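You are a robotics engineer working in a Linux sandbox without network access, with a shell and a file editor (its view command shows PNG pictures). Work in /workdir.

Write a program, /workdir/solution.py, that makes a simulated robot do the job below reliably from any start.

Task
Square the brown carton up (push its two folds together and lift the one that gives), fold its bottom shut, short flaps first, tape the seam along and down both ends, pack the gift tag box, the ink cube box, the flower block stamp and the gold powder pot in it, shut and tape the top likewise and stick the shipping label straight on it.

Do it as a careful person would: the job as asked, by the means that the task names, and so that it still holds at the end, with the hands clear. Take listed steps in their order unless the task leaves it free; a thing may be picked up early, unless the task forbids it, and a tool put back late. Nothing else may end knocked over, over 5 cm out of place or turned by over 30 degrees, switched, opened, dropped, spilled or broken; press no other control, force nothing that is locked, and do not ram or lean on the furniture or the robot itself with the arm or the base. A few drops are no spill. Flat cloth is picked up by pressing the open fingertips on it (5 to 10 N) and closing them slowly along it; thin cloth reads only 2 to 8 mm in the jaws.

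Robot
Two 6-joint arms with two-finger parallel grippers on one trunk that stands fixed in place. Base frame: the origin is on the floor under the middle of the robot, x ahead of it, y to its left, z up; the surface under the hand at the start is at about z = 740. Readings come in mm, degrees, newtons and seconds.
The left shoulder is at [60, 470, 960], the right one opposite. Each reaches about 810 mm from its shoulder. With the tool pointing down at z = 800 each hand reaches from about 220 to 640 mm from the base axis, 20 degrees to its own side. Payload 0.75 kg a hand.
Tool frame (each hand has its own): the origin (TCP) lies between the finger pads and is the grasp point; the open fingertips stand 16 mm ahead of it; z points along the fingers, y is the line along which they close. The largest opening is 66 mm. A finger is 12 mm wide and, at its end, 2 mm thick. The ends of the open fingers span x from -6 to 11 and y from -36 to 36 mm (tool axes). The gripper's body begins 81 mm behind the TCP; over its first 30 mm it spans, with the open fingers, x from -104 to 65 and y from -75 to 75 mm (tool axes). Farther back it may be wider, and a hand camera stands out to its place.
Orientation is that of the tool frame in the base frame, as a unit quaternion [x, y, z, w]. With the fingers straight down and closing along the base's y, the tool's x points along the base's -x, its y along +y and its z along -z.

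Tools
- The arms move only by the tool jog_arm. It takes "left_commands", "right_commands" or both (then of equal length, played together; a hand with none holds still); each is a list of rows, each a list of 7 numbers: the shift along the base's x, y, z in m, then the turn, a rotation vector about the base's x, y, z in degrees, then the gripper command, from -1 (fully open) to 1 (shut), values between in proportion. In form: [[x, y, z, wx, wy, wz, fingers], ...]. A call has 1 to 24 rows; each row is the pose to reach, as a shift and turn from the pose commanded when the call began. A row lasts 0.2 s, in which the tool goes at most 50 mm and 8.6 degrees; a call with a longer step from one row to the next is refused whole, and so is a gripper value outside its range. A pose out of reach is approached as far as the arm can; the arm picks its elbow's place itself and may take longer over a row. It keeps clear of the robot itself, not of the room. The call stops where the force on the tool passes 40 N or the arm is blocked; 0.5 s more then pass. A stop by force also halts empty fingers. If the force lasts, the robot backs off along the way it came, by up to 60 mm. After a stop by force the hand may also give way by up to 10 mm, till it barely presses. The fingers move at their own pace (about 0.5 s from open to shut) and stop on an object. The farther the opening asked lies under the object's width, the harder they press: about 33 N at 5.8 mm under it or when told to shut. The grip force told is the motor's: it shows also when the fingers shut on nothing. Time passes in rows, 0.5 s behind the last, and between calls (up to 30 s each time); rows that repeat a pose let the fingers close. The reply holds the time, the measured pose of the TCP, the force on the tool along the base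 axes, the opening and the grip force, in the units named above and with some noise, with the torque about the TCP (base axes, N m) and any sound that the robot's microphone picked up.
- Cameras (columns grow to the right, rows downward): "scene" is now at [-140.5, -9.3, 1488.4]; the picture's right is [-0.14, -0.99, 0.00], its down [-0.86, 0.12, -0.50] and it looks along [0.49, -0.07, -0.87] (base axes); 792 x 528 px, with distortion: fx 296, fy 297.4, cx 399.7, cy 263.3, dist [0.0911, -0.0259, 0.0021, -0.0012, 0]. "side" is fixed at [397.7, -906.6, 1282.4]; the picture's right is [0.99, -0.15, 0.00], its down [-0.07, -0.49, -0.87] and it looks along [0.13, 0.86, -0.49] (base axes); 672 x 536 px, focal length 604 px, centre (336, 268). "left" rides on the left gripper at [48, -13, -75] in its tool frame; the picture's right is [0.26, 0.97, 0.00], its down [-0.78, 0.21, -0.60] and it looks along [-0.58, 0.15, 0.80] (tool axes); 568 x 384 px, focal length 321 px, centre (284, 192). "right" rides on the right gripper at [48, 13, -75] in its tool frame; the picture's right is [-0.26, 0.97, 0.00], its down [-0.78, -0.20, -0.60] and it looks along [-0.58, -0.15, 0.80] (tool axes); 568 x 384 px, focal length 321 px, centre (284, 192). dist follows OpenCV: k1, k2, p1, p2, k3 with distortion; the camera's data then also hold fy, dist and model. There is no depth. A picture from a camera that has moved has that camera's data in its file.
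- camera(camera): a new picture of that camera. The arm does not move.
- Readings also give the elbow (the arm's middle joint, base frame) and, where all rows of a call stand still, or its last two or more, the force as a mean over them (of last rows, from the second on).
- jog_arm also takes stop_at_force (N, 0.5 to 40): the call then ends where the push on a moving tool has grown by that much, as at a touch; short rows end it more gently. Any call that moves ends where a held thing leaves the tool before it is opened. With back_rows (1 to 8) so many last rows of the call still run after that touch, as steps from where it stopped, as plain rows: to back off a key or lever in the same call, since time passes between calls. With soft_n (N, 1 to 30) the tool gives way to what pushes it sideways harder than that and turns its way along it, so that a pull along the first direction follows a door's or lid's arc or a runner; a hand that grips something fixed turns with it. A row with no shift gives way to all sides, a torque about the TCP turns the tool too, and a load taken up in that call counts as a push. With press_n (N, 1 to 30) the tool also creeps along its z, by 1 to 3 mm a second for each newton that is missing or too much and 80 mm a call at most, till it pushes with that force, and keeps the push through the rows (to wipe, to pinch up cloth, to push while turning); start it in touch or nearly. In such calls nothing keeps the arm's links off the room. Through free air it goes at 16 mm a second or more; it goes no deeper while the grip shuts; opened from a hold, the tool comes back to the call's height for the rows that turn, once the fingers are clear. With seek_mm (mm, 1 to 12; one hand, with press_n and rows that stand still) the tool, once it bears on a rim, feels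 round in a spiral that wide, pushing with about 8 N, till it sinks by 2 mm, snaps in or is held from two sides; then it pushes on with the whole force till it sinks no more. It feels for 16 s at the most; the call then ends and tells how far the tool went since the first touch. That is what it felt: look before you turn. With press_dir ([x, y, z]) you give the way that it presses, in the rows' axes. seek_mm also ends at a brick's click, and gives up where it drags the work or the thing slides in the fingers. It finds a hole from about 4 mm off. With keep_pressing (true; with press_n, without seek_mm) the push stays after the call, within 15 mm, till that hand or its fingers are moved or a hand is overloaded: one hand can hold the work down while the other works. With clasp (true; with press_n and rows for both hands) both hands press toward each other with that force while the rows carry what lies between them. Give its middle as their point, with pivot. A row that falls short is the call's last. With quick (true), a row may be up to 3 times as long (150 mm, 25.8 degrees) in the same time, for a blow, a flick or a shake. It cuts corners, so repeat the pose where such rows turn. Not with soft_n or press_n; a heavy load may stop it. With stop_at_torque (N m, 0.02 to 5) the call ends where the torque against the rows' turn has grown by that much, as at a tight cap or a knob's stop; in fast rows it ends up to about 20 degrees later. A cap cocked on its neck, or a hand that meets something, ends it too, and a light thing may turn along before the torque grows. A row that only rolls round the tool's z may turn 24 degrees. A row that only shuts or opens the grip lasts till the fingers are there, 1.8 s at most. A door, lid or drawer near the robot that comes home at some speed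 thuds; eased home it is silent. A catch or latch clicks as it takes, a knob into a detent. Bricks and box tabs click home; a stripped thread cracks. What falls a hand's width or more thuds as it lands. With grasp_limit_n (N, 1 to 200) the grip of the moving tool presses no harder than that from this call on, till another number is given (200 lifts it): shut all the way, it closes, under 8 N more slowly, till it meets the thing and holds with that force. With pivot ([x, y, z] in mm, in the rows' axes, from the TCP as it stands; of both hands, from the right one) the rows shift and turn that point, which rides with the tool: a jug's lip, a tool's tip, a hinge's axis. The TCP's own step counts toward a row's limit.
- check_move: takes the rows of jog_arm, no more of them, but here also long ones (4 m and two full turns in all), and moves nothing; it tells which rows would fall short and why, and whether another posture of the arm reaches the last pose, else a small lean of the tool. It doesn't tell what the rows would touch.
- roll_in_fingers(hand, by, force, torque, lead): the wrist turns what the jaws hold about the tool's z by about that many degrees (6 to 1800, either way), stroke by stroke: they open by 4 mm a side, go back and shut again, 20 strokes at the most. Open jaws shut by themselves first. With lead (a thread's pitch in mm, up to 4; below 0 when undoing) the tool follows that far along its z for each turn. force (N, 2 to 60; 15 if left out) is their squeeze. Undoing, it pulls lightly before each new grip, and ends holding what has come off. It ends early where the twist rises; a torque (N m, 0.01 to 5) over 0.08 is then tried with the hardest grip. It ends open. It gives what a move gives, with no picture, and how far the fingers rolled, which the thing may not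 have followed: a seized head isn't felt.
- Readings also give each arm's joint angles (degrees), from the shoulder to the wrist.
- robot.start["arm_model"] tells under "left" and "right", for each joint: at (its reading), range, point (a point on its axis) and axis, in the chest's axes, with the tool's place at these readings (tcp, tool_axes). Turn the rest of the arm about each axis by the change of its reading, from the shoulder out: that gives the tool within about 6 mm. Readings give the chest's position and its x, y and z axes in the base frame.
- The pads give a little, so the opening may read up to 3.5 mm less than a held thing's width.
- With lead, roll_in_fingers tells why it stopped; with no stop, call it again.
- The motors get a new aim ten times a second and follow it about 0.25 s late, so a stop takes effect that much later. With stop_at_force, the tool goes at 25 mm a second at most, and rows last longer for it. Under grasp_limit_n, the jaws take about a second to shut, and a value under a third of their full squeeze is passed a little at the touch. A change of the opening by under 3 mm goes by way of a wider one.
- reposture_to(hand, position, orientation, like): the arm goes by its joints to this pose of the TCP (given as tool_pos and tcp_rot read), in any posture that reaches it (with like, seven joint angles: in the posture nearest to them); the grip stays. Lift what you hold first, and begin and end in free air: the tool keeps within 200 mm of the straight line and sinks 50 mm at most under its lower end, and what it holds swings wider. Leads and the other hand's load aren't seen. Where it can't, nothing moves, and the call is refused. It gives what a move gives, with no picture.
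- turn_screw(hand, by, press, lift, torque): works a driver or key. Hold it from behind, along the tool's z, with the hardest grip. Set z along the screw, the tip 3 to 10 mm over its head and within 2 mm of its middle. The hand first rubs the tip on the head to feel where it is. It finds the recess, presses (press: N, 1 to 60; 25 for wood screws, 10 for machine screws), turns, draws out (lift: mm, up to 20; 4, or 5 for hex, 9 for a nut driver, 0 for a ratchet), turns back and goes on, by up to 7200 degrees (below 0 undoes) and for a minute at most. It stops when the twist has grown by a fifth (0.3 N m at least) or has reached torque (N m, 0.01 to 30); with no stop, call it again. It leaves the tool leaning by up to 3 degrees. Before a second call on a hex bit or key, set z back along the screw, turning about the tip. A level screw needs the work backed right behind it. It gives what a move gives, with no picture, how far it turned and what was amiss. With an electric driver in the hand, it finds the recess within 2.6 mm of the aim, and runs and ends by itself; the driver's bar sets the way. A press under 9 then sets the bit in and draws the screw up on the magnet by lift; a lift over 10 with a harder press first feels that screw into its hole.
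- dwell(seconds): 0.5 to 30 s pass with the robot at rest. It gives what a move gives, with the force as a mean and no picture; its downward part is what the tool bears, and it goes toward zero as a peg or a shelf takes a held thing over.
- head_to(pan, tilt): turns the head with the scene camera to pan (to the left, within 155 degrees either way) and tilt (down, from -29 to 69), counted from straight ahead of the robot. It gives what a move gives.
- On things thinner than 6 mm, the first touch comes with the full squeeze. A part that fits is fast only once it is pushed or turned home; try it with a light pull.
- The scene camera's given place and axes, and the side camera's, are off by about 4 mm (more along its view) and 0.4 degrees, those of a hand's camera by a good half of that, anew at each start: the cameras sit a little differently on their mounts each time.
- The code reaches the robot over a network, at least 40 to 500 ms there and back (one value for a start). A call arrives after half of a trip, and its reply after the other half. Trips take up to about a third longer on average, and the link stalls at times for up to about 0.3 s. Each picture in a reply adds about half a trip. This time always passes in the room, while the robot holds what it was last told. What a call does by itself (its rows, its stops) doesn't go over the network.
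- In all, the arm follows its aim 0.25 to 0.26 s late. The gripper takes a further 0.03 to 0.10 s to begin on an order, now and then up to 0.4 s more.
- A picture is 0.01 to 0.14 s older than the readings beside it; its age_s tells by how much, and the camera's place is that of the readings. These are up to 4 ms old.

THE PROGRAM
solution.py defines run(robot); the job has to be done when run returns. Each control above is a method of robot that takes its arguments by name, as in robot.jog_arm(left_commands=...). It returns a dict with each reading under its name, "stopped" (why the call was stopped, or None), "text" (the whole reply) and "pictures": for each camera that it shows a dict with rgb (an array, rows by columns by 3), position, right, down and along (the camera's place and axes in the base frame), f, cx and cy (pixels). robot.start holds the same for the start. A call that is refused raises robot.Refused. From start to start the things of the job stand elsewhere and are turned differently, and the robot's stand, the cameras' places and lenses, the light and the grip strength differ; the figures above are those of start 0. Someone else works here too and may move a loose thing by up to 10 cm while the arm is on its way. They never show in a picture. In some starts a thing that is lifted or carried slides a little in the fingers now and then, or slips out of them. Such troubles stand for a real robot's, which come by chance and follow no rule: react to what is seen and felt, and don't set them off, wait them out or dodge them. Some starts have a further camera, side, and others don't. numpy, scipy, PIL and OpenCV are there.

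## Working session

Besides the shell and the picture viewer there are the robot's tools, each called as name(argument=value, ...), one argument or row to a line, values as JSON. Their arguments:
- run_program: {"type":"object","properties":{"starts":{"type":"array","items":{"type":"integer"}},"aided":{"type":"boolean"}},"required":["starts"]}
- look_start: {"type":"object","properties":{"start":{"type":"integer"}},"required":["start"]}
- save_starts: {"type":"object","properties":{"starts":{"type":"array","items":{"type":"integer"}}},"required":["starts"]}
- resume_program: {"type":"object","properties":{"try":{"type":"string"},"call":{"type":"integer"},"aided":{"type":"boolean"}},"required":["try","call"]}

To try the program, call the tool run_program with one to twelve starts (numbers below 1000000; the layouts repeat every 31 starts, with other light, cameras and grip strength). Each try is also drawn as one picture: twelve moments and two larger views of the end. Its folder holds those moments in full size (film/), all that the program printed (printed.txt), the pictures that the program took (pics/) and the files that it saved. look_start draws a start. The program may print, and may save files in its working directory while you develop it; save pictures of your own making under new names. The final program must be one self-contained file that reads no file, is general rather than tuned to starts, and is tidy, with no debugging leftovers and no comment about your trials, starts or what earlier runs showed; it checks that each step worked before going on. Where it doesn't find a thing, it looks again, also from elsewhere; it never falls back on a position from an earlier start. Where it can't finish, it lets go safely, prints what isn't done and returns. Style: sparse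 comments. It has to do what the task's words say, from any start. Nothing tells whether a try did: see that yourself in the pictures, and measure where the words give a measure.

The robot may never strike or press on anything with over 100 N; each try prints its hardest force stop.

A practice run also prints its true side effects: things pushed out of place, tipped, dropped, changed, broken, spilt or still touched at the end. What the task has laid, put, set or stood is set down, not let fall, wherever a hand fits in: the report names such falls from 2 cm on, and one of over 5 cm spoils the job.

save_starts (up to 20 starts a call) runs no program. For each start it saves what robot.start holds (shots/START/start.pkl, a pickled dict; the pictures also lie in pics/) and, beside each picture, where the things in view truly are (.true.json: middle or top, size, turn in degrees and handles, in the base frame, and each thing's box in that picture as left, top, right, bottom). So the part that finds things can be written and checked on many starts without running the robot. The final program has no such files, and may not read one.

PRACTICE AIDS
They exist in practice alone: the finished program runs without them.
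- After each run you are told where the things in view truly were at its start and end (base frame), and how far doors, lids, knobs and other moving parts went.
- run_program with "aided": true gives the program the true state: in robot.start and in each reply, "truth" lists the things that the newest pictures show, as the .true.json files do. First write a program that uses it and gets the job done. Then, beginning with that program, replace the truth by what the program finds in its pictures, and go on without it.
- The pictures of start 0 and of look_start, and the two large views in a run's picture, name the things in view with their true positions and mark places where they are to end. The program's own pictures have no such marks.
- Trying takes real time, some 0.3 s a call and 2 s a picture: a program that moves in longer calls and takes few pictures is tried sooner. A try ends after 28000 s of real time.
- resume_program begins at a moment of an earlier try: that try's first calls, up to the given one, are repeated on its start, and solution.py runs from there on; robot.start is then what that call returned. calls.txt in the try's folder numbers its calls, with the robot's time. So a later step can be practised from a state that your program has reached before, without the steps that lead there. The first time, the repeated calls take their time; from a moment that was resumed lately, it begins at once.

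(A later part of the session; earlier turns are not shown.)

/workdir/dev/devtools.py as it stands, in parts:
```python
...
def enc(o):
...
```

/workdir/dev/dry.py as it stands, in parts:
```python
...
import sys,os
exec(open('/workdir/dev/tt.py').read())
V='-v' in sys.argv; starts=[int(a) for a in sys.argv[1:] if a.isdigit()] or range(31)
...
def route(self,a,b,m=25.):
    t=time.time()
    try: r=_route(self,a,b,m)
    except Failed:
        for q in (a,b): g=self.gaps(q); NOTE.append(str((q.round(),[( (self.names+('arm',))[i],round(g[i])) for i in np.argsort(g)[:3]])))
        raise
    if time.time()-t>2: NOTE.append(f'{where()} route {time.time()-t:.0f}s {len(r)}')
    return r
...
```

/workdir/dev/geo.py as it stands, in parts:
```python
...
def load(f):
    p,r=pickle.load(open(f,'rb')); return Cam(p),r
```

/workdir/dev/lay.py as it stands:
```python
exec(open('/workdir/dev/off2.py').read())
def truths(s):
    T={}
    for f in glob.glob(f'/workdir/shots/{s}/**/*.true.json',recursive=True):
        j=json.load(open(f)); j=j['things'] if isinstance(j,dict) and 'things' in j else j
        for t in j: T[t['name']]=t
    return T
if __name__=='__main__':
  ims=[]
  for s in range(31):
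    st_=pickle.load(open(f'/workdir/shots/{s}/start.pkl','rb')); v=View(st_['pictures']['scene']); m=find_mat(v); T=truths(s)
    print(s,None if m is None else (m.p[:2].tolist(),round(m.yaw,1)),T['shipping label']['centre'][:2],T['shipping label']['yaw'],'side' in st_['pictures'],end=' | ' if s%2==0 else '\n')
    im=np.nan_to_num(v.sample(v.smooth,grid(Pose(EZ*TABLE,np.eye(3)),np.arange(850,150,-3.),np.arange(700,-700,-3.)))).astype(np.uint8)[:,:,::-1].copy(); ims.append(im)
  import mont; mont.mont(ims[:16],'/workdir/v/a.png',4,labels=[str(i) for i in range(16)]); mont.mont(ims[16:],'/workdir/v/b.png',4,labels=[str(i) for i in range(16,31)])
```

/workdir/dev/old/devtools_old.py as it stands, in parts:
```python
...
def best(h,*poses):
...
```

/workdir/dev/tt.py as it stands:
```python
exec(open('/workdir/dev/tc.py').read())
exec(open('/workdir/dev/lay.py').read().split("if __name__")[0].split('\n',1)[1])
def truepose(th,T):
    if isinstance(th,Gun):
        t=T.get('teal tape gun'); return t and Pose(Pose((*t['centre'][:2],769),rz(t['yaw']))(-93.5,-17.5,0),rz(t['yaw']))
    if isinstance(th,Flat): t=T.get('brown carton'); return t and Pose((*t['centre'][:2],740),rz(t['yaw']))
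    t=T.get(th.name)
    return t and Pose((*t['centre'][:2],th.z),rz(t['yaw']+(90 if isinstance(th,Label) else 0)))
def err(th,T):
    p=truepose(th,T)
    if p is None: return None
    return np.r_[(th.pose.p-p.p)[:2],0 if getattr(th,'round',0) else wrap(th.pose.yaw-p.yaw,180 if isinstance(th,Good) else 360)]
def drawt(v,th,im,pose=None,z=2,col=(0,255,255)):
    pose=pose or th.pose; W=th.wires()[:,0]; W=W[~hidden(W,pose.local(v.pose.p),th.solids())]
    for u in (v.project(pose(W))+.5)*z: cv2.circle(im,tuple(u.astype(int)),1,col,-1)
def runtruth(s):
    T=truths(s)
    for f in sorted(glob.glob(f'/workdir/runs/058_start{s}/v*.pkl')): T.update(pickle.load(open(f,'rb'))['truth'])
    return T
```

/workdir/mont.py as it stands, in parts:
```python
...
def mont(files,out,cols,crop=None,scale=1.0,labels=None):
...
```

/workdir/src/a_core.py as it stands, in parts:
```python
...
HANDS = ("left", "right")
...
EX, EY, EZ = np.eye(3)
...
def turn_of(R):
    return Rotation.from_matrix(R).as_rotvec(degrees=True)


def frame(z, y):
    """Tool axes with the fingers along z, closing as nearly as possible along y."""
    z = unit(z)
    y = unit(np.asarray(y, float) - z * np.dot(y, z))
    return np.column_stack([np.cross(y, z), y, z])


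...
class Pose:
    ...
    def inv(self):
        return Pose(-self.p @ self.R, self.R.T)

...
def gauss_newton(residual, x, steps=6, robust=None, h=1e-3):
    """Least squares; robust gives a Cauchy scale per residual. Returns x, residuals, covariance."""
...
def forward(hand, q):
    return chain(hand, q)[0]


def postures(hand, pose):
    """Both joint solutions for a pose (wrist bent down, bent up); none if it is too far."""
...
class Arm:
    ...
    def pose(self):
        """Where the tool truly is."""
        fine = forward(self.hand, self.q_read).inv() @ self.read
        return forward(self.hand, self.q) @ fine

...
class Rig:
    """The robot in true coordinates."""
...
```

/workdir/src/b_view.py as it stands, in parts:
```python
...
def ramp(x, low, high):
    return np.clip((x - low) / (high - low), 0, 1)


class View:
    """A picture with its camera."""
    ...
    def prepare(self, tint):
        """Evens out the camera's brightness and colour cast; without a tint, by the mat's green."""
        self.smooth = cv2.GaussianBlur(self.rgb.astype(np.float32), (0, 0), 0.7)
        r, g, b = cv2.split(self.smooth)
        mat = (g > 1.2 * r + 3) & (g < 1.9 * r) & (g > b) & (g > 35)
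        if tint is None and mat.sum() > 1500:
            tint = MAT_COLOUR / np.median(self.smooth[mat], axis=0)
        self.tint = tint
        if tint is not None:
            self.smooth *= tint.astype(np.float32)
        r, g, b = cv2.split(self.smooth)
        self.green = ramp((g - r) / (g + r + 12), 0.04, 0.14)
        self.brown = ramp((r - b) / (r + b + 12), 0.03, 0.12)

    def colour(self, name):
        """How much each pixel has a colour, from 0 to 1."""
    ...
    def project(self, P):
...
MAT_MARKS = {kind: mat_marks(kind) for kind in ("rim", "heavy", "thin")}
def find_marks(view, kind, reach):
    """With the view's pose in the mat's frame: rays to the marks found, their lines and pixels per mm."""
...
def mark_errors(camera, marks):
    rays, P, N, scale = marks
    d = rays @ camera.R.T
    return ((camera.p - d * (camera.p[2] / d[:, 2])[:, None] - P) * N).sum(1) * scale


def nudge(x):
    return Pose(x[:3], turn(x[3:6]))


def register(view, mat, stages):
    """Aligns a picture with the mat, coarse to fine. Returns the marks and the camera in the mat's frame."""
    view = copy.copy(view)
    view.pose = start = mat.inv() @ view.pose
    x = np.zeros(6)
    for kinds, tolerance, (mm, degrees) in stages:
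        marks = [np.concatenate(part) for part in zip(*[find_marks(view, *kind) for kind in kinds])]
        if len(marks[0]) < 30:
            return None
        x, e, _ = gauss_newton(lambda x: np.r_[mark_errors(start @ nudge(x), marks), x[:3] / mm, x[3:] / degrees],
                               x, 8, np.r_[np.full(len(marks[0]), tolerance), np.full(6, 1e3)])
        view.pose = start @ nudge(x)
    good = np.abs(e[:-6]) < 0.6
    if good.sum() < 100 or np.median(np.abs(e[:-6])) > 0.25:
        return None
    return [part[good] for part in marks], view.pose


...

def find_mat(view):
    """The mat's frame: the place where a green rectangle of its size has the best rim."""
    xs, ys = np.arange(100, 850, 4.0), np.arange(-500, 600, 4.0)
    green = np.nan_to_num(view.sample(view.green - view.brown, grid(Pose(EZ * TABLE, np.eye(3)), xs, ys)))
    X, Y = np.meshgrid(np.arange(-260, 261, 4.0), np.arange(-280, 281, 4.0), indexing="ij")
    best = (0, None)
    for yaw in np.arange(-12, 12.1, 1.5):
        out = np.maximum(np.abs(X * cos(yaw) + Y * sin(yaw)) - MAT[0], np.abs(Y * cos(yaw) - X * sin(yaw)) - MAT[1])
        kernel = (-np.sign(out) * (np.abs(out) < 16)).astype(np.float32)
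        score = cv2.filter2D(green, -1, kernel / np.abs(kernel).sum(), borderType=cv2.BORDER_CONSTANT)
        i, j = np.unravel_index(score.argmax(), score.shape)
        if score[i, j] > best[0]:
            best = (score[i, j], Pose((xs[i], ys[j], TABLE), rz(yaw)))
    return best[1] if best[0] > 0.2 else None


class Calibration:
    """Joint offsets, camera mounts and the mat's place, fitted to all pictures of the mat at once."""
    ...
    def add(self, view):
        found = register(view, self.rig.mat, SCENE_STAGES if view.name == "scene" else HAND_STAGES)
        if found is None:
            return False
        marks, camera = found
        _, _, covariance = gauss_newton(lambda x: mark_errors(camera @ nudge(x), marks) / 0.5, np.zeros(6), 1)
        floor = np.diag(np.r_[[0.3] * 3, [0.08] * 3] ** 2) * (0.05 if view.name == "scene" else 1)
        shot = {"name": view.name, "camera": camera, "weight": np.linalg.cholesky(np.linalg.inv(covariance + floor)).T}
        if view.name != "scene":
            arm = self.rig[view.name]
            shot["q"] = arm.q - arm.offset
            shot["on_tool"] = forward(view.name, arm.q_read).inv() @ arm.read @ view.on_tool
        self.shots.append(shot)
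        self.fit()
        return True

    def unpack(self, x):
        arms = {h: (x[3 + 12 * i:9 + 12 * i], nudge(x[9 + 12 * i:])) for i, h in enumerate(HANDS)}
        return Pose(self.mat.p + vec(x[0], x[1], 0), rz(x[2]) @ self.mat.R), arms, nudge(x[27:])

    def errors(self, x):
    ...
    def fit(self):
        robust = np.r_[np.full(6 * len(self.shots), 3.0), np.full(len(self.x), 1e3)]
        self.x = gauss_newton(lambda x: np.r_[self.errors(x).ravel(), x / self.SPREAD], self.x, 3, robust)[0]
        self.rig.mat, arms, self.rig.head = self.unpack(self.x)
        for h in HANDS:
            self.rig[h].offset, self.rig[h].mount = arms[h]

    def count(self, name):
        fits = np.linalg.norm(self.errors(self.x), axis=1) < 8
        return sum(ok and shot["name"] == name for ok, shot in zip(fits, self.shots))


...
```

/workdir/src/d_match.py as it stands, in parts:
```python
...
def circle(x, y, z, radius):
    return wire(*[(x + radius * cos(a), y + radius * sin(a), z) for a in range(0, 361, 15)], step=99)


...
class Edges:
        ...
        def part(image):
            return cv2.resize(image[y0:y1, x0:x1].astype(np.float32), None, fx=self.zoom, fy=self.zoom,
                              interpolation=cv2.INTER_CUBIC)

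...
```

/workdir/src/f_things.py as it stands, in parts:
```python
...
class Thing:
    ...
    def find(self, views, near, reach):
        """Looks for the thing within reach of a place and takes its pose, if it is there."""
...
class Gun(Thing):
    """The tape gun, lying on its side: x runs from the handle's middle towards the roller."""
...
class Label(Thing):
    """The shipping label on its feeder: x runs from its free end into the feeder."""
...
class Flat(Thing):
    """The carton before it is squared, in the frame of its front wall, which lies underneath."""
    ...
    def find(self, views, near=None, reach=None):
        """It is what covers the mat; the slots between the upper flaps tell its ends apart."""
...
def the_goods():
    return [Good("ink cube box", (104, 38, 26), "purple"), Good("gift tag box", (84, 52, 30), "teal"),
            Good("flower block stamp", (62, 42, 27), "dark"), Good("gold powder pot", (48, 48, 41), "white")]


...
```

View /workdir/v/a.png

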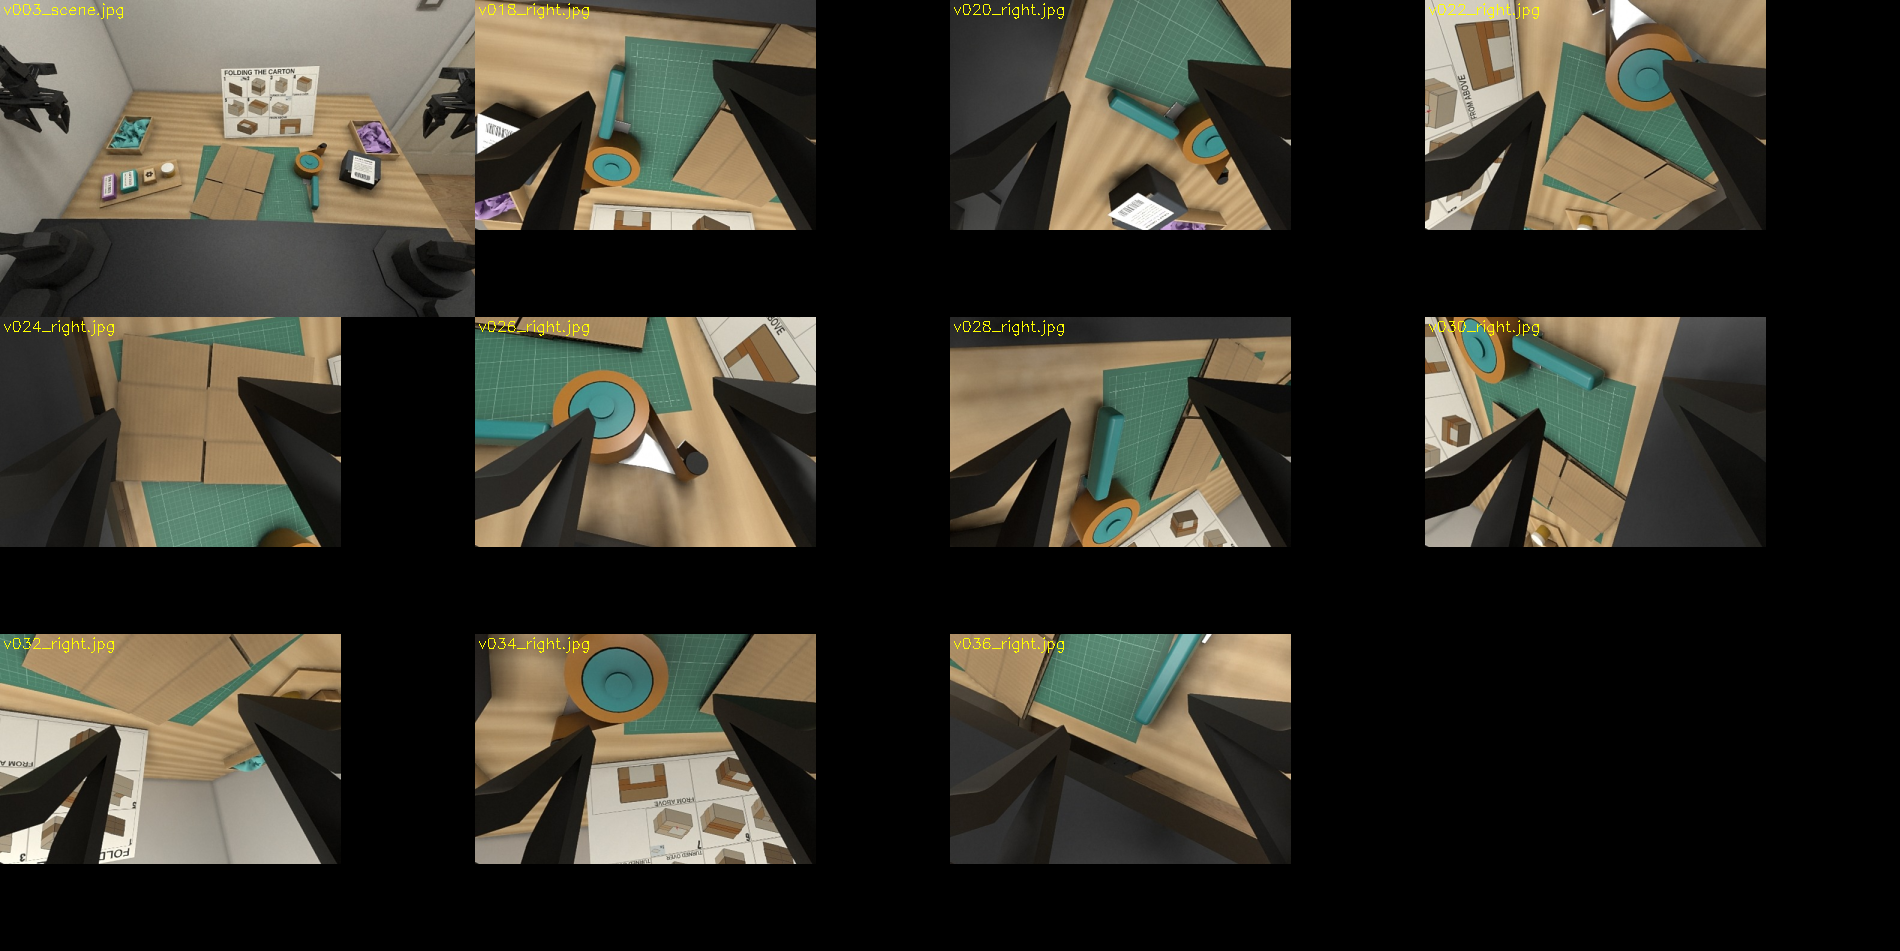

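```bash
cd /workdir && cat dev/off2.py | cut -c1-250; ls runs/059_start26/pics | head -5; head -c 600 runs/059_start26/pics/$(ls runs/059_start26/pics | grep json | sed -n 6p); echo; head -8 runs/059_start26/calls.txt; ls -d runs/05[0-9]*
```

```text
import sys; sys.path.append('/workdir')
import glob,sys,time
src=''.join(open(f).read() for f in sorted(glob.glob('/workdir/src/*.py')))+'RESUME=None\n'+open('/workdir/dev/devtools.py').read()
exec(compile(src,'lib','exec')); DRY=True
def loadv(f,tint=None):
    d=pickle.load(open(f,'rb')); v=object.__new__(View); v.__dict__.update(d); v.pose=Pose(*d['pose'])
    v.prepare(tint if tint is not None else d.get('tint'))
    if 'mat' in d: v.mat=Pose(*d['mat'])
    return v
000_left.json
000_left.png
000_right.json
000_right.png
000_scene.json
{"position": [158.4, 144.9, 1051.4], "right": [0.0901, 0.9957, 0.0209], "down": [0.846, -0.0876, 0.526], "along": [0.5256, -0.0298, -0.8502], "f": 320.6, "cx": 284.0, "cy": 192.0, "age_s": 0.042}
1 3.4 s jog_arm
2 4.7 s head_to
3 4.9 s camera
4 7.5 s reposture_to
5 7.7 s camera
6 9.8 s reposture_to
7 10.0 s camera
8 13.8 s reposture_to
runs/050_start1
runs/051_start1
runs/052_start1
runs/053_start1
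runs/054_start1
runs/055_start1
runs/056_start1
runs/057_start1
runs/058_start0
runs/058_start11
runs/058_start14
runs/058_start17
runs/058_start2
runs/058_start20
runs/058_start25
runs/058_start26
runs/058_start3
runs/058_start30
runs/058_start5
runs/058_start8
runs/059_start1
runs/059_start26
runs/059_start3
runs/059_start6
```

```bash
cd /workdir && ls runs/058_start0 | tr '\n' ' ' | cut -c1-700; cat > dev/recal.py <<'E'
exec(open('/workdir/dev/tt.py').read())
from PIL import Image
def picture(f):
    j=json.load(open(f[:-4]+'.json')); j['rgb']=np.array(Image.open(f).convert('RGB')); return j
def replay(run,verbose=False):
    D=glob.glob(f'/workdir/runs/{run}')[0]; s=int(D.split('start')[-1]); st_=pickle.load(open(f'/workdir/shots/{s%31}/start.pkl','rb'))
    class R: start=st_
    rig=Rig(R); on={h:rig[h].read.inv()@View(st_['pictures'][h]).pose for h in HANDS}
    pk=sorted(glob.glob(D+'/v*.pkl')); pics=[f for f in sorted(glob.glob(D+'/pics/*.png')) if '000_' not in f and 'side' not in f]
    def view(i):
        name=pk[i].split('_')[-1][:-4]; assert name in pics[i],(pk[i],pics[i]); v=View(picture(pics[i]),rig.tints.get(name)); v.name,rig.tints[name]=name,v.tint
        v.truth=pickle.load(open(pk[i],'rb'))['truth']
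        if name=='scene': v.pose=v.pose@rig.head; return v
        a=rig[name]; a.read=v.pose@on[name].inv(); q=pickle.load(open(pk[i],'rb'))['arms'][name][3]
        a.q_read=min(postures(name,a.read),key=lambda p:np.abs(p-q).sum()); v.on_tool=on[name]; v.pose=a.pose@v.on_tool@a.mount; return v
    sc=view(0); rig.mat=find_mat(sc); fit=Calibration(rig,sc,rig.mat); fit.add(sc); out=''; views=[]
    for i in range(1,len(pk)):
        if 'scene' in pk[i]: break
        v=view(i); views.append(v); ok=fit.add(v); out+=(v.name[0].upper() if ok else v.name[0])
    return rig,fit,out,views,view,pk
if __name__=='__main__' and len(sys.argv)>1:
    for r in sys.argv[1:]:
      for D in sorted(glob.glob(f'/workdir/runs/{r}*')):
        t=time.time(); rig,fit,out,views,view,pk=replay(D.split('/')[-1]); v=view(0); E=[]
        for th in [Flat(rig.mat),Gun(),Label()]+the_goods():
            p=truepose(th,v.truth)
            if p is not None:
                th.pose=p
                if th.find([v],p.p,20): E.append(err(th,v.truth)[:2])
        print(D[-11:],out,fit.count('left'),fit.count('right'),np.linalg.norm(fit.errors(fit.x),axis=1).round().astype(int),'err',np.median(E,0),'x',fit.x[:3],fit.x[27:],f'{time.time()-t:.0f}s',flush=True)
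E
python3 dev/recal.py 059
```

```text
calls.txt ck_cal.json film film.png log.txt pics printed.txt solution.py v003_scene.jpg v003_scene.pkl v005_left.jpg v005_left.pkl v007_left.jpg v007_left.pkl v009_left.jpg v009_left.pkl v011_left.jpg v011_left.pkl v013_left.jpg v013_left.pkl v015_left.jpg v015_left.pkl v018_right.jpg v018_right.pkl v020_right.jpg v020_right.pkl v022_right.jpg v022_right.pkl v024_right.jpg v024_right.pkl v026_right.jpg v026_right.pkl v028_right.jpg v028_right.pkl v030_scene.jpg v030_scene.pkl v032_right.jpg v032_right.pkl v034_right.jpg v034_right.pkl v036_left.jpg v036_left.pkl v037_scene.jpg v037_scene.pkl 
/059_start1 LLLLLLRRRRRRR 5 6 [ 1  5  3 10  2  8  4  2  2  5  3  5 53  3] err [2.  2.5] x [ 8.4 -5.   0.1] [ 2.7  0.6  1.2  0.4  0.1 -0.4] 4s
059_start26 LLLLLLRRRRRRRRRR 5 0 [ 1  3  3  3  8  7  3 22 13 49 32 43 16 61 51 20 42] err [-0.7 -0.7] x [ 2.9 -8.5  0.6] [ 5.3 -0.5 -0.6  0.1  0.3 -0.2] 4s
/059_start3 LLLLLLLLLRRRRRRRRR 7 8 [ 1  3  4  6 11  9  5  6  4  2 25  1  2  3  4  4  5  3  3] err [5.7 0. ] x [ 3.3 -0.7  0.3] [ 1.6  0.4  5.3  0.2 -0.   0.3] 4s
/059_start6 LLLLLLRRRRRR 6 6 [1 2 2 2 4 2 3 3 1 2 3 3 2] err [-11.4   0.3] x [-12.3  -1.5   0.3] [-0.9  8.4 -4.7 -0.  -0.1 -0.1] 3s
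```

```bash
cd /workdir && cat > /tmp/c1.py <<'E'
import sys; sys.argv=sys.argv[:1]
exec(open('/workdir/dev/recal.py').read())
def misses(fit,x):
    mat,arms,head=fit.unpack(x); out=[]
    for shot in fit.shots:
        n=shot['name']
        cam=fit.scene@head if n=='scene' else forward(n,shot['q']+arms[n][0])@shot['on_tool']@arms[n][1]
        m=(mat@shot['camera']).inv()@cam; out.append(np.r_[m.p,turn_of(m.R)])
    return np.array(out)
rig,fit,out,views,view,pk=replay('059_start26')
print(fit.x[3:15],fit.x[15:27]); print(misses(fit,fit.x))
x=gauss_newton(lambda x: np.r_[fit.errors(x).ravel(), x / fit.SPREAD], fit.x*0, 6)[0]
print(x[:3],x[3:15],x[15:27],x[27:]); print(misses(fit,x)); print(np.linalg.norm(fit.errors(x),axis=1))
E
python3 /tmp/c1.py
```

```text
[ 0.2  0.7 -1.1 -1.1  0.8  1.  -0.6 -2.5  1.6  0.1  0.1  0. ] [ 1.7  1.3 -1.6 -1.4  1.   2.   5.6  6.5  6.5 -0.1 -0.1 -0.1]
[[-4.   0.9 -0.3  0.   0.2 -0. ]
 [ 0.6 -1.  -0.1 -0.1 -0.1 -0.1]
 [ 5.9  8.6  2.5  1.6 -1.  -0.7]
 [-0.3 -0.8 -0.2  0.1 -0.1  0. ]
 [ 2.3  1.8  0.3  0.1  0.1  0. ]
 [-2.3 -1.9 -0.7 -0.5  0.1  0.1]
 [-0.2  0.5  0.9 -0.   0.1  0.1]
 [-9.2 -2.1  3.1 -0.   0.1  0. ]
 [ 3.  -4.  -0.3  0.2  0.   0. ]
 [19.3 -5.2 -1.3 -0.3  0.2  0. ]
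 [-8.1  0.   6.9  0.1 -0.5 -0.1]
 [ 1.6  1.6 13.9 -0.1 -0.7 -0.3]
 [-1.1  6.8 -0.6  0.1  0.1  0.1]
 [19.2 -2.7 -7.  -0.8 -0.1  0.3]
 [23.8  2.9  7.2  0.1  0.3  0.5]
 [-9.8  4.1  0.5  0.3  0.2  0.2]
 [ 5.9 15.4  9.9 -0.1 -0.3 -0.3]]
[ -2.9 -19.1  -0. ] [ 1.3  0.9 -1.7 -1.2  0.9  1.6 -2.5 -4.5  4.1  0.1  0.1  0. ] [ 0.7  0.5 -0.5 -0.9  0.8  1.3 -0.1  5.9 -0.7  0.1 -0.2 -0.1] [ 8.8  0.7 -3.4 -0.   0.7  0.2]
[[ -5.2  -2.2   0.5  -0.1   0.3  -0.1]
 [  2.1  -3.6   0.6  -0.4  -0.1  -0.2]
 [  6.4   9.5   4.4   1.8  -1.1  -0.9]
 [ -2.3  -3.9  -0.2   0.    0.2   0.1]
 [  2.9   4.7   1.    0.4   0.3  -0. ]
 [ -6.2  -1.6  -0.1  -0.5   0.4   0.3]
 [  0.2   1.5   1.    0.   -0.    0.1]
 [-14.    4.7   1.    0.6   0.3  -0. ]
 [  5.8  -3.6  -4.1   0.5  -0.2  -0.2]
 [  6.   -5.1  -6.9  -0.4   0.3   0. ]
 [ -2.9  -4.6   0.9   0.1  -0.6  -0.2]
 [  1.9  -4.8   7.4   0.2  -0.3  -0.1]
 [ -3.5   9.2  -1.1   0.    0.2   0.2]
 [  5.6  -7.5  -8.6  -0.3   0.3   0.3]
 [ 14.    7.3   7.9   0.5   0.3   0.4]
 [-13.7   8.2  -1.2   0.7   0.3   0.3]
 [  0.    7.1   3.    0.1  -0.4  -0.2]]
[ 2.   7.6  5.3 10.1 15.  13.6  5.2 31.8 20.2 26.7 18.2 27.9 22.6 34.3 38.6 28.4 16.8]
```

```bash
cd /workdir && cat >> /tmp/c1.py <<'E'
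print('world')
for x_ in (fit.x*0,fit.x):
  mat,arms,head=fit.unpack(x_)
  for shot in fit.shots:
    n=shot['name']
    cam=fit.scene@head if n=='scene' else forward(n,shot['q']+arms[n][0])@shot['on_tool']@arms[n][1]
    c=mat@shot['camera']; print(n[0],cam.p-c.p,turn_of(cam.R@c.R.T),shot.get('q'))
ims=[]
for v,shot in list(zip(views,fit.shots[1:]))[6:]:
    w=copy.copy(v); w.pose=shot['camera']; im=v.rgb[:,:,::-1].copy()
    for u in w.project(MAT_MARKS['rim'][0]): cv2.circle(im,tuple(u.round().astype(int)),1,(0,0,255),-1)
    for u in w.project(MAT_MARKS['heavy'][0]): cv2.circle(im,tuple(u.round().astype(int)),1,(0,255,255),-1)
    ims.append(im)
mont.mont(ims[:6],'/workdir/v/a.png',3)
E
python3 /tmp/c1.py | sed -n '/world/,$p' | head -18
```

```text
world
s [ 1.4 -4.6 -1.1] [0.1 0.1 0.5] None
l [-0.4 -7.   1.8] [-1.1  0.7  0.2] [ 64.6   4.  102.3   3.7  77.3  43.7]
l [-2.3  4.3  4.3] [-2.6  0.2  0.1] [ 69.    6.5 105.9  -2.6  57.7 120.3]
l [-2.1 -6.7  1.9] [-1.   0.2  0. ] [ 27.2  27.5  74.1   1.5  67.9 -93.4]
l [-0.1 -4.6  2. ] [-0.4  0.5  0. ] [ 75.   35.8  60.   -6.5  49.1 162.6]
l [-0.4 -3.7  3.1] [ 0.4 -0.5  1.6] [  4.5  25.7 105.7  75.3  60.1  35.6]
l [-0.4 -7.3  0.1] [-0.4 -0.6  1.3] [ 31.2 -10.9 146.8  52.8  42.4 -28. ]
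r [ -0.7 -34.6  -1. ] [1.7 0.9 0.4] [ 59.1  -5.8 114.2   3.4  75.7  38.3]
r [-0.2 -9.2 -0.2] [1.3 0.4 0.3] [ 62.2  -8.9 124.3  -1.6  54.  112.9]
r [ -4.5 -36.3  -2.3] [ 1.3 -0.1  0.5] [  17.7   16.2   89.9    3.4   63.2 -103.6]
r [  1.2 -11.1   0. ] [0.8 0.4 0.2] [ 70.7  16.3  90.5  -5.9  37.8 158.8]
r [  1.9 -11.8  -1.6] [-0.  -1.3 -1.3] [ -7.   22.4 111.2  71.1  65.   31.1]
r [  0.5 -23.8  -1.4] [ 1.  -1.3 -0.9] [ 11.1 -19.6 155.6  47.1  51.7 -40.2]
r [ -5.9 -37.   -5.5] [0.5 1.7 0.3] [ 82.1 -23.4 150.9 -35.9  54.2  -5.8]
r [ 0.2 -5.4  1. ] [1.1 0.6 0.4] [ 58.3  16.5  98.5 -10.3  35.4  20.6]
r [  0.7 -35.7   0.8] [1.4 0.  0.2] [ 29.9   5.1 112.7   4.6  46.5   7.2]
r [ -4.6 -21.6  -2. ] [ 0.8 -0.8 -0.3] [ 29.  -24.8 145.1  26.5  34.9 161.8]
```

View /workdir/v/a.png

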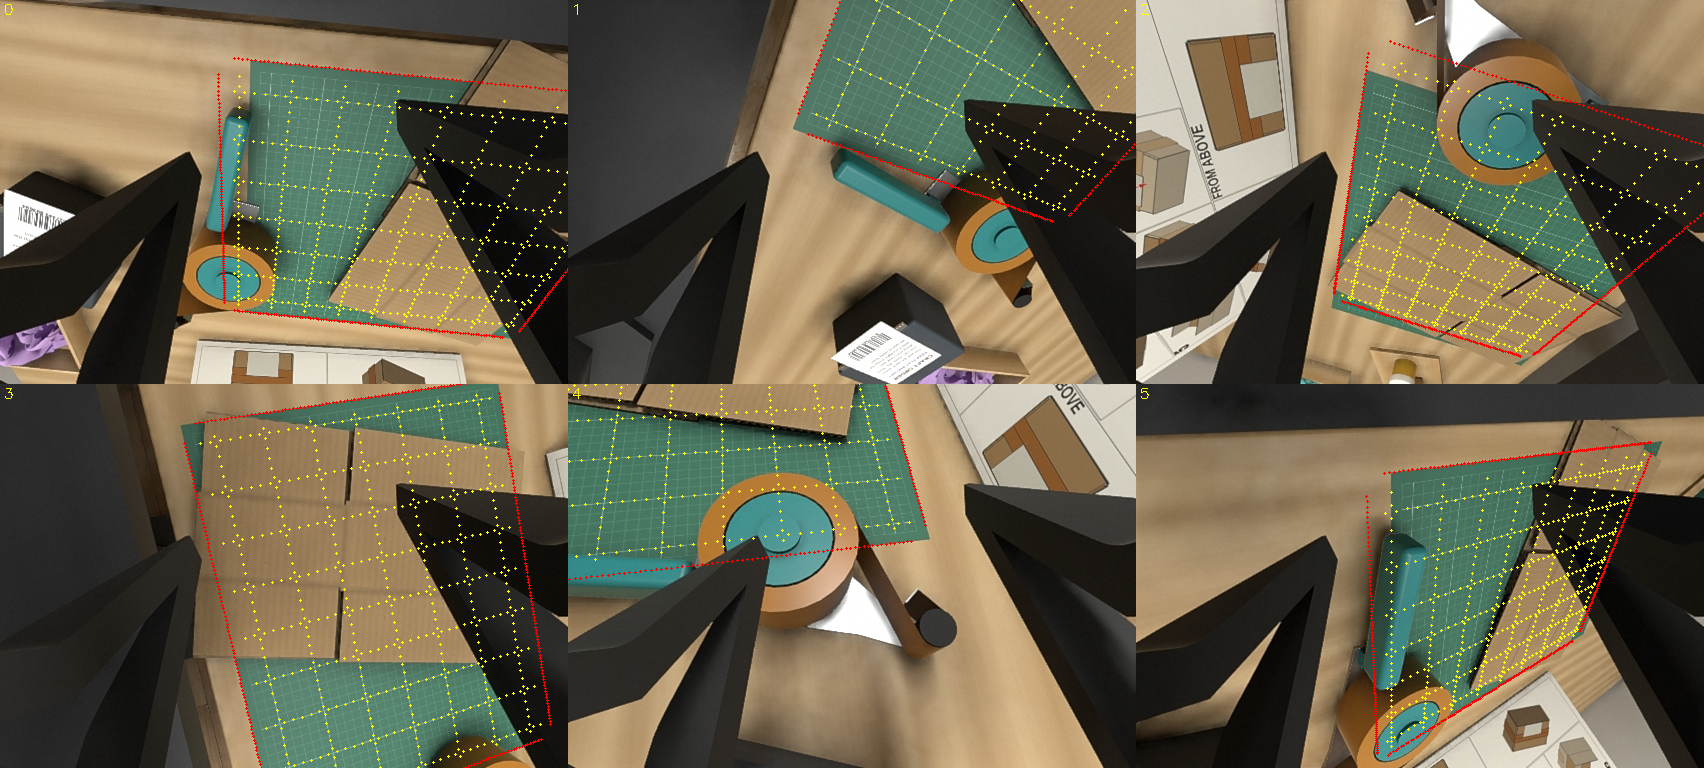

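```bash
cd /workdir && cat > /tmp/c2.py <<'E'
import sys; runs=sys.argv[1:]; sys.argv=sys.argv[:1]
exec(open('/workdir/dev/recal.py').read())
def support(view,camera):
    w=copy.copy(view); w.pose=camera
    return sum((np.abs(mark_errors(camera,find_marks(w,k,4)))<1).sum() for k in ('rim','heavy'))
for r in runs:
    rig,fit,out,views,view,pk=replay(r); print(r,out)
    for v,shot in zip(views,fit.shots[1:]):
        print(v.name[0],[support(v,shot['camera']+EX*d) for d in range(-30,31,10)],[support(v,shot['camera']+EY*d) for d in range(-30,31,10)])
    v=views[-1]; 
E
python3 /tmp/c2.py 059_start26 059_start6
```

```text
059_start26 LLLLLLRRRRRRRRRR
l [np.int64(83), np.int64(82), np.int64(82), np.int64(155), np.int64(82), np.int64(79), np.int64(77)] [np.int64(80), np.int64(80), np.int64(80), np.int64(155), np.int64(70), np.int64(64), np.int64(60)]
l [np.int64(66), np.int64(65), np.int64(66), np.int64(85), np.int64(71), np.int64(70), np.int64(72)] [np.int64(22), np.int64(22), np.int64(21), np.int64(85), np.int64(13), np.int64(8), np.int64(5)]
l [np.int64(47), np.int64(46), np.int64(46), np.int64(189), np.int64(39), np.int64(34), np.int64(32)] [np.int64(137), np.int64(145), np.int64(145), np.int64(189), np.int64(146), np.int64(142), np.int64(135)]
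l [np.int64(92), np.int64(98), np.int64(104), np.int64(254), np.int64(106), np.int64(103), np.int64(101)] [np.int64(121), np.int64(128), np.int64(139), np.int64(254), np.int64(152), np.int64(153), np.int64(151)]
l [np.int64(67), np.int64(68), np.int64(66), np.int64(117), np.int64(59), np.int64(56), np.int64(52)] [np.int64(55), np.int64(57), np.int64(54), np.int64(117), np.int64(45), np.int64(40), np.int64(33)]
l [np.int64(87), np.int64(87), np.int64(86), np.int64(165), np.int64(86), np.int64(83), np.int64(80)] [np.int64(77), np.int64(79), np.int64(80), np.int64(165), np.int64(73), np.int64(70), np.int64(65)]
r [np.int64(2), np.int64(3), np.int64(2), np.int64(144), np.int64(2), np.int64(4), np.int64(4)] [np.int64(214), np.int64(142), np.int64(140), np.int64(144), np.int64(141), np.int64(194), np.int64(138)]
r [np.int64(66), np.int64(72), np.int64(76), np.int64(150), np.int64(83), np.int64(84), np.int64(83)] [np.int64(51), np.int64(59), np.int64(63), np.int64(150), np.int64(71), np.int64(73), np.int64(72)]
r [np.int64(2), np.int64(5), np.int64(3), np.int64(145), np.int64(2), np.int64(4), np.int64(2)] [np.int64(184), np.int64(146), np.int64(145), np.int64(145), np.int64(139), np.int64(161), np.int64(139)]
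r [np.int64(127), np.int64(129), np.int64(129), np.int64(262), np.int64(134), np.int64(134), np.int64(131)] [np.int64(134), np.int64(135), np.int64(132), np.int64(262), np.int64(117), np.int64(109), np.int64(100)]
r [np.int64(67), np.int64(67), np.int64(66), np.int64(173), np.int64(58), np.int64(52), np.int64(46)] [np.int64(95), np.int64(100), np.int64(106), np.int64(173), np.int64(114), np.int64(113), np.int64(113)]
r [np.int64(6), np.int64(13), np.int64(5), np.int64(102), np.int64(4), np.int64(7), np.int64(3)] [np.int64(96), np.int64(123), np.int64(101), np.int64(102), np.int64(94), np.int64(92), np.int64(108)]
r [np.int64(4), np.int64(5), np.int64(11), np.int64(122), np.int64(3), np.int64(3), np.int64(3)] [np.int64(159), np.int64(123), np.int64(121), np.int64(122), np.int64(114), np.int64(148), np.int64(114)]
r [np.int64(71), np.int64(71), np.int64(71), np.int64(128), np.int64(64), np.int64(59), np.int64(56)] [np.int64(64), np.int64(62), np.int64(63), np.int64(128), np.int64(56), np.int64(53), np.int64(50)]
r [np.int64(2), np.int64(0), np.int64(2), np.int64(66), np.int64(3), np.int64(0), np.int64(2)] [np.int64(95), np.int64(66), np.int64(67), np.int64(66), np.int64(69), np.int64(95), np.int64(67)]
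r [np.int64(1), np.int64(3), np.int64(2), np.int64(102), np.int64(2), np.int64(3), np.int64(2)] [np.int64(89), np.int64(94), np.int64(149), np.int64(102), np.int64(99), np.int64(95), np.int64(93)]
059_start6 LLLLLLRRRRRR
l [np.int64(67), np.int64(70), np.int64(76), np.int64(204), np.int64(77), np.int64(73), np.int64(68)] [np.int64(124), np.int64(128), np.int64(125), np.int64(204), np.int64(116), np.int64(114), np.int64(104)]
l [np.int64(39), np.int64(40), np.int64(50), np.int64(93), np.int64(58), np.int64(54), np.int64(58)] [np.int64(46), np.int64(46), np.int64(45), np.int64(93), np.int64(39), np.int64(35), np.int64(32)]
l [np.int64(47), np.int64(48), np.int64(46), np.int64(222), np.int64(39), np.int64(34), np.int64(30)] [np.int64(169), np.int64(173), np.int64(179), np.int64(222), np.int64(182), np.int64(177), np.int64(175)]
l [np.int64(85), np.int64(95), np.int64(103), np.int64(269), np.int64(108), np.int64(104), np.int64(99)] [np.int64(129), np.int64(143), np.int64(152), np.int64(269), np.int64(163), np.int64(165), np.int64(163)]
l [np.int64(63), np.int64(64), np.int64(62), np.int64(133), np.int64(55), np.int64(49), np.int64(45)] [np.int64(76), np.int64(77), np.int64(75), np.int64(133), np.int64(69), np.int64(66), np.int64(62)]
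l [np.int64(85), np.int64(91), np.int64(95), np.int64(244), np.int64(97), np.int64(94), np.int64(91)] [np.int64(148), np.int64(149), np.int64(150), np.int64(244), np.int64(143), np.int64(136), np.int64(133)]
r [np.int64(57), np.int64(63), np.int64(67), np.int64(230), np.int64(71), np.int64(70), np.int64(66)] [np.int64(136), np.int64(146), np.int64(153), np.int64(230), np.int64(161), np.int64(160), np.int64(159)]
r [np.int64(52), np.int64(57), np.int64(63), np.int64(128), np.int64(71), np.int64(71), np.int64(71)] [np.int64(42), np.int64(52), np.int64(55), np.int64(128), np.int64(62), np.int64(63), np.int64(63)]
r [np.int64(50), np.int64(52), np.int64(49), np.int64(246), np.int64(41), np.int64(36), np.int64(29)] [np.int64(192), np.int64(196), np.int64(200), np.int64(246), np.int64(196), np.int64(193), np.int64(188)]
r [np.int64(64), np.int64(64), np.int64(63), np.int64(155), np.int64(56), np.int64(50), np.int64(44)] [np.int64(76), np.int64(83), np.int64(89), np.int64(155), np.int64(98), np.int64(98), np.int64(100)]
r [np.int64(51), np.int64(56), np.int64(61), np.int64(228), np.int64(73), np.int64(71), np.int64(70)] [np.int64(149), np.int64(153), np.int64(159), np.int64(228), np.int64(161), np.int64(158), np.int64(155)]
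r [np.int64(55), np.int64(62), np.int64(67), np.int64(231), np.int64(79), np.int64(82), np.int64(79)] [np.int64(143), np.int64(152), np.int64(156), np.int64(231), np.int64(158), np.int64(156), np.int64(154)]
```

```bash
cd /workdir && python3 - <<'E'
import re
p='/workdir/src/b_view.py'; s=open(p).read()
s=s.replace('''        self.green = ramp((g - r) / (g + r + 12), 0.04, 0.14)
''','''        self.green = ramp((g - r) / (g + r + 12), 0.04, 0.14) * (1 - self.colour("teal"))
''')
old=s[s.index('def register('):s.index('def find_mat(')]
new='''def regrid(view):
    """Moves a view by whole cells of the mat's fine grid to where the rim and the heavy lines agree best."""
    def support(pose):
        moved = copy.copy(view)
        moved.pose = pose
        return sum((np.abs(mark_errors(pose, find_marks(moved, kind, 4))) < 1).sum() for kind in ("rim", "heavy"))

    for axis in (EX, EY):
        view.pose = max((view.pose + axis * d for d in (0, 10, -10, 20, -20, 30, -30)), key=support)


def align(view, stages):
    """Moves a view, in the mat's frame, onto the mat's marks, coarse to fine. Returns those that fit."""
    start, x = view.pose, np.zeros(6)
    for kinds, tolerance, (mm, degrees) in stages:
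        marks = [np.concatenate(part) for part in zip(*[find_marks(view, *kind) for kind in kinds])]
        if len(marks[0]) < 30:
            return None
        x, e, _ = gauss_newton(lambda x: np.r_[mark_errors(start @ nudge(x), marks), x[:3] / mm, x[3:] / degrees],
                               x, 8, np.r_[np.full(len(marks[0]), tolerance), np.full(6, 1e3)])
        view.pose = start @ nudge(x)
    good = np.abs(e[:-6]) < 0.6
    return [part[good] for part in marks] if good.sum() >= 100 and np.median(np.abs(e[:-6])) < 0.25 else None


SCENE_STAGES = [([("rim", 25)], 3, (1, 0.2)), ([("rim", 10)], 1, (2, 0.3)), ([("rim", 5)], 0.5, (8, 0.8))]
HAND_STAGES = [([("rim", 35)], 4, (0.7, 0.2)), ([("rim", 12)], 1.5, (0.7, 0.2)),
               ([("rim", 8), ("heavy", 8)], 1.5, (10, 3)), ([("rim", 5), ("heavy", 5)], 1.5, (10, 3)),
               ([("rim", 3), ("thin", 3)], 0.5, (30, 10)), ([("rim", 3), ("thin", 2)], 0.5, (30, 10))]


def register(view, mat):
    """The mat's marks in a picture, and the camera's pose in the mat's frame."""
    view = copy.copy(view)
    view.pose = mat.inv() @ view.pose
    if view.name == "scene":
        return align(view, SCENE_STAGES), view.pose
    align(view, HAND_STAGES[:-1])
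    regrid(view)
    return align(view, HAND_STAGES[-3:]), view.pose


'''
s=s.replace(old,new)
s=s.replace('''        found = register(view, self.rig.mat, SCENE_STAGES if view.name == "scene" else HAND_STAGES)
        if found is None:
            return False
        marks, camera = found
''','''        marks, camera = register(view, self.rig.mat)
        if marks is None:
            return False
''')
open(p,'w').write(s)
p='/workdir/dev/recal.py'; s=open(p).read()
s=s.replace("if __name__=='__main__' and len(sys.argv)>1:\n    for r in sys.argv[1:]:","FITS={}\nif __name__=='__main__' and len(sys.argv)>1:\n    for r in sys.argv[1:]:")
s=s.replace("        print(D[-11:]","        FITS[D[-11:]]=enc(dict(shots=fit.shots,scene=fit.scene,mat=fit.mat,truemat=rig.mat.p[:2]-np.median(E,0)))\n        json.dump(FITS,open('/workdir/dev/fits.json','w'))\n        print(D[-11:]")
open(p,'w').write(s)
E
python3 dev/recal.py 058 059
```

```text
/058_start0 LLLLLLRRRRRR 6 6 [0 1 2 5 4 2 4 0 2 1 3 3 1] err [2.9 2.1] x [4.8 2.6 0.3] [-0.4  1.6  0.2  0.3 -0.1 -0.2] 6s
058_start11 LLLlLLRRRRRRR 5 7 [1 3 2 1 4 5 1 2 4 2 3 2 2] err [3.5 1. ] x [ 0.6 -4.8 -0.2] [ 0.4  3.8 -6.8  0.3  0.2 -0.1] 6s
058_start14  0 0 [0] err [4.  1.5] x [ 3.1 -0.3 -0.1] [-0.   0.5  0.5  0.1  0.  -0.1] 2s
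058_start17 LLLLLLRrRRRR 6 5 [0 2 4 3 3 5 5 2 4 2 6 4] err [-1.5  2.4] x [1.  6.6 0.1] [-0.4  0.4 -1.8  0.  -0.3  0.3] 5s
/058_start2 LLLLLLLLl 8 0 [1 5 4 5 5 6 6 5 4] err [-0.5  2.8] x [-0.  -0.4  0.3] [ 2.7  3.2 -2.5  0.1 -0.1 -0.3] 4s
058_start20 LLLLLLRRRRRRRR 6 8 [1 2 1 3 4 4 1 3 4 5 3 4 6 5 2] err [-0.6 -1. ] x [ 4.4 -8.8  0.2] [1.8 1.6 6.  0.2 0.3 0.1] 5s
058_start25 LLLLLLRRRRRRRRR 6 6 [ 0  2  2  2  2  2  2  3  3 12  9 10  4  6  4  4] err [ 5. -3.] x [ 0.6 -2.3 -0.4] [-1.  -0.5  3.7  0.1  0.1  0.6] 6s
058_start26  0 0 [0] err [-1.8  7.5] x [ 0.7 -0.3  0.4] [-0.  -0.3 -1.3  0.1  0.1 -0.1] 2s
/058_start3 LLLLLLLRRRRRR 6 6 [ 0  4  4  6 12  7  4  6  2  2  2  4  3  6] err [5.8 0.3] x [ 3.6 -0.7  0.3] [ 1.2  0.2  5.6  0.2 -0.   0.2] 6s
058_start30 LLLLLLRRRRRR 6 6 [1 3 4 2 4 6 2 1 2 3 2 2 3] err [ 1. -1.] x [10.7 -6.8 -0.2] [ 2.9  0.1 -1.2  0.6  0.3 -0. ] 4s
/058_start5 LLLLLLRRRRRRR 5 6 [ 1  4  2  5  4  4  8  4  2 12  3  6  5  4] err [-2.2  1.5] x [ 2.8 -1.9  0.2] [ 1.9  0.3  1.1  0.1 -0.1 -0.7] 6s
/058_start8 LLLlLLRRRRRR 5 6 [1 3 3 4 4 5 2 2 7 3 5 4] err [ 3.  -0.5] x [ 6.7 -2.6 -0.2] [-1.8  3.7  3.9  0.4  0.2  0.1] 5s
/059_start1 LLLLLLRRRRRRR 4 7 [ 1  5  3 11  3  9  4  2  1  5  2  4  3  3] err [2.  3.5] x [ 8.3 -4.   0.1] [ 2.   0.6  1.2  0.4  0.1 -0.4] 6s
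059_start26 LLLLLLRRRRRRRRRR 6 10 [0 1 3 2 2 3 3 1 1 3 2 3 3 3 2 2 2] err [-1.  0.] x [-2.2 -8.2 -0.1] [ 2.   0.3 -2.7  0.   0.5  0.3] 6s
/059_start3 LLLLLLLLLRRRRRRRRR 7 9 [ 1  3  4  6 11  9  5  6  4  2  2  1  2  3  4  4  5  3  3] err [5.7 0.5] x [ 3.2 -1.   0.3] [ 1.7  0.4  5.2  0.2 -0.   0.3] 7s
/059_start6 LLLLLLRRRRRR 6 6 [1 2 2 2 4 2 3 3 1 2 3 3 2] err [-11.4   0. ] x [-12.3   2.5   0.3] [-1.5  8.4 -4.8 -0.  -0.  -0.1] 5s
```

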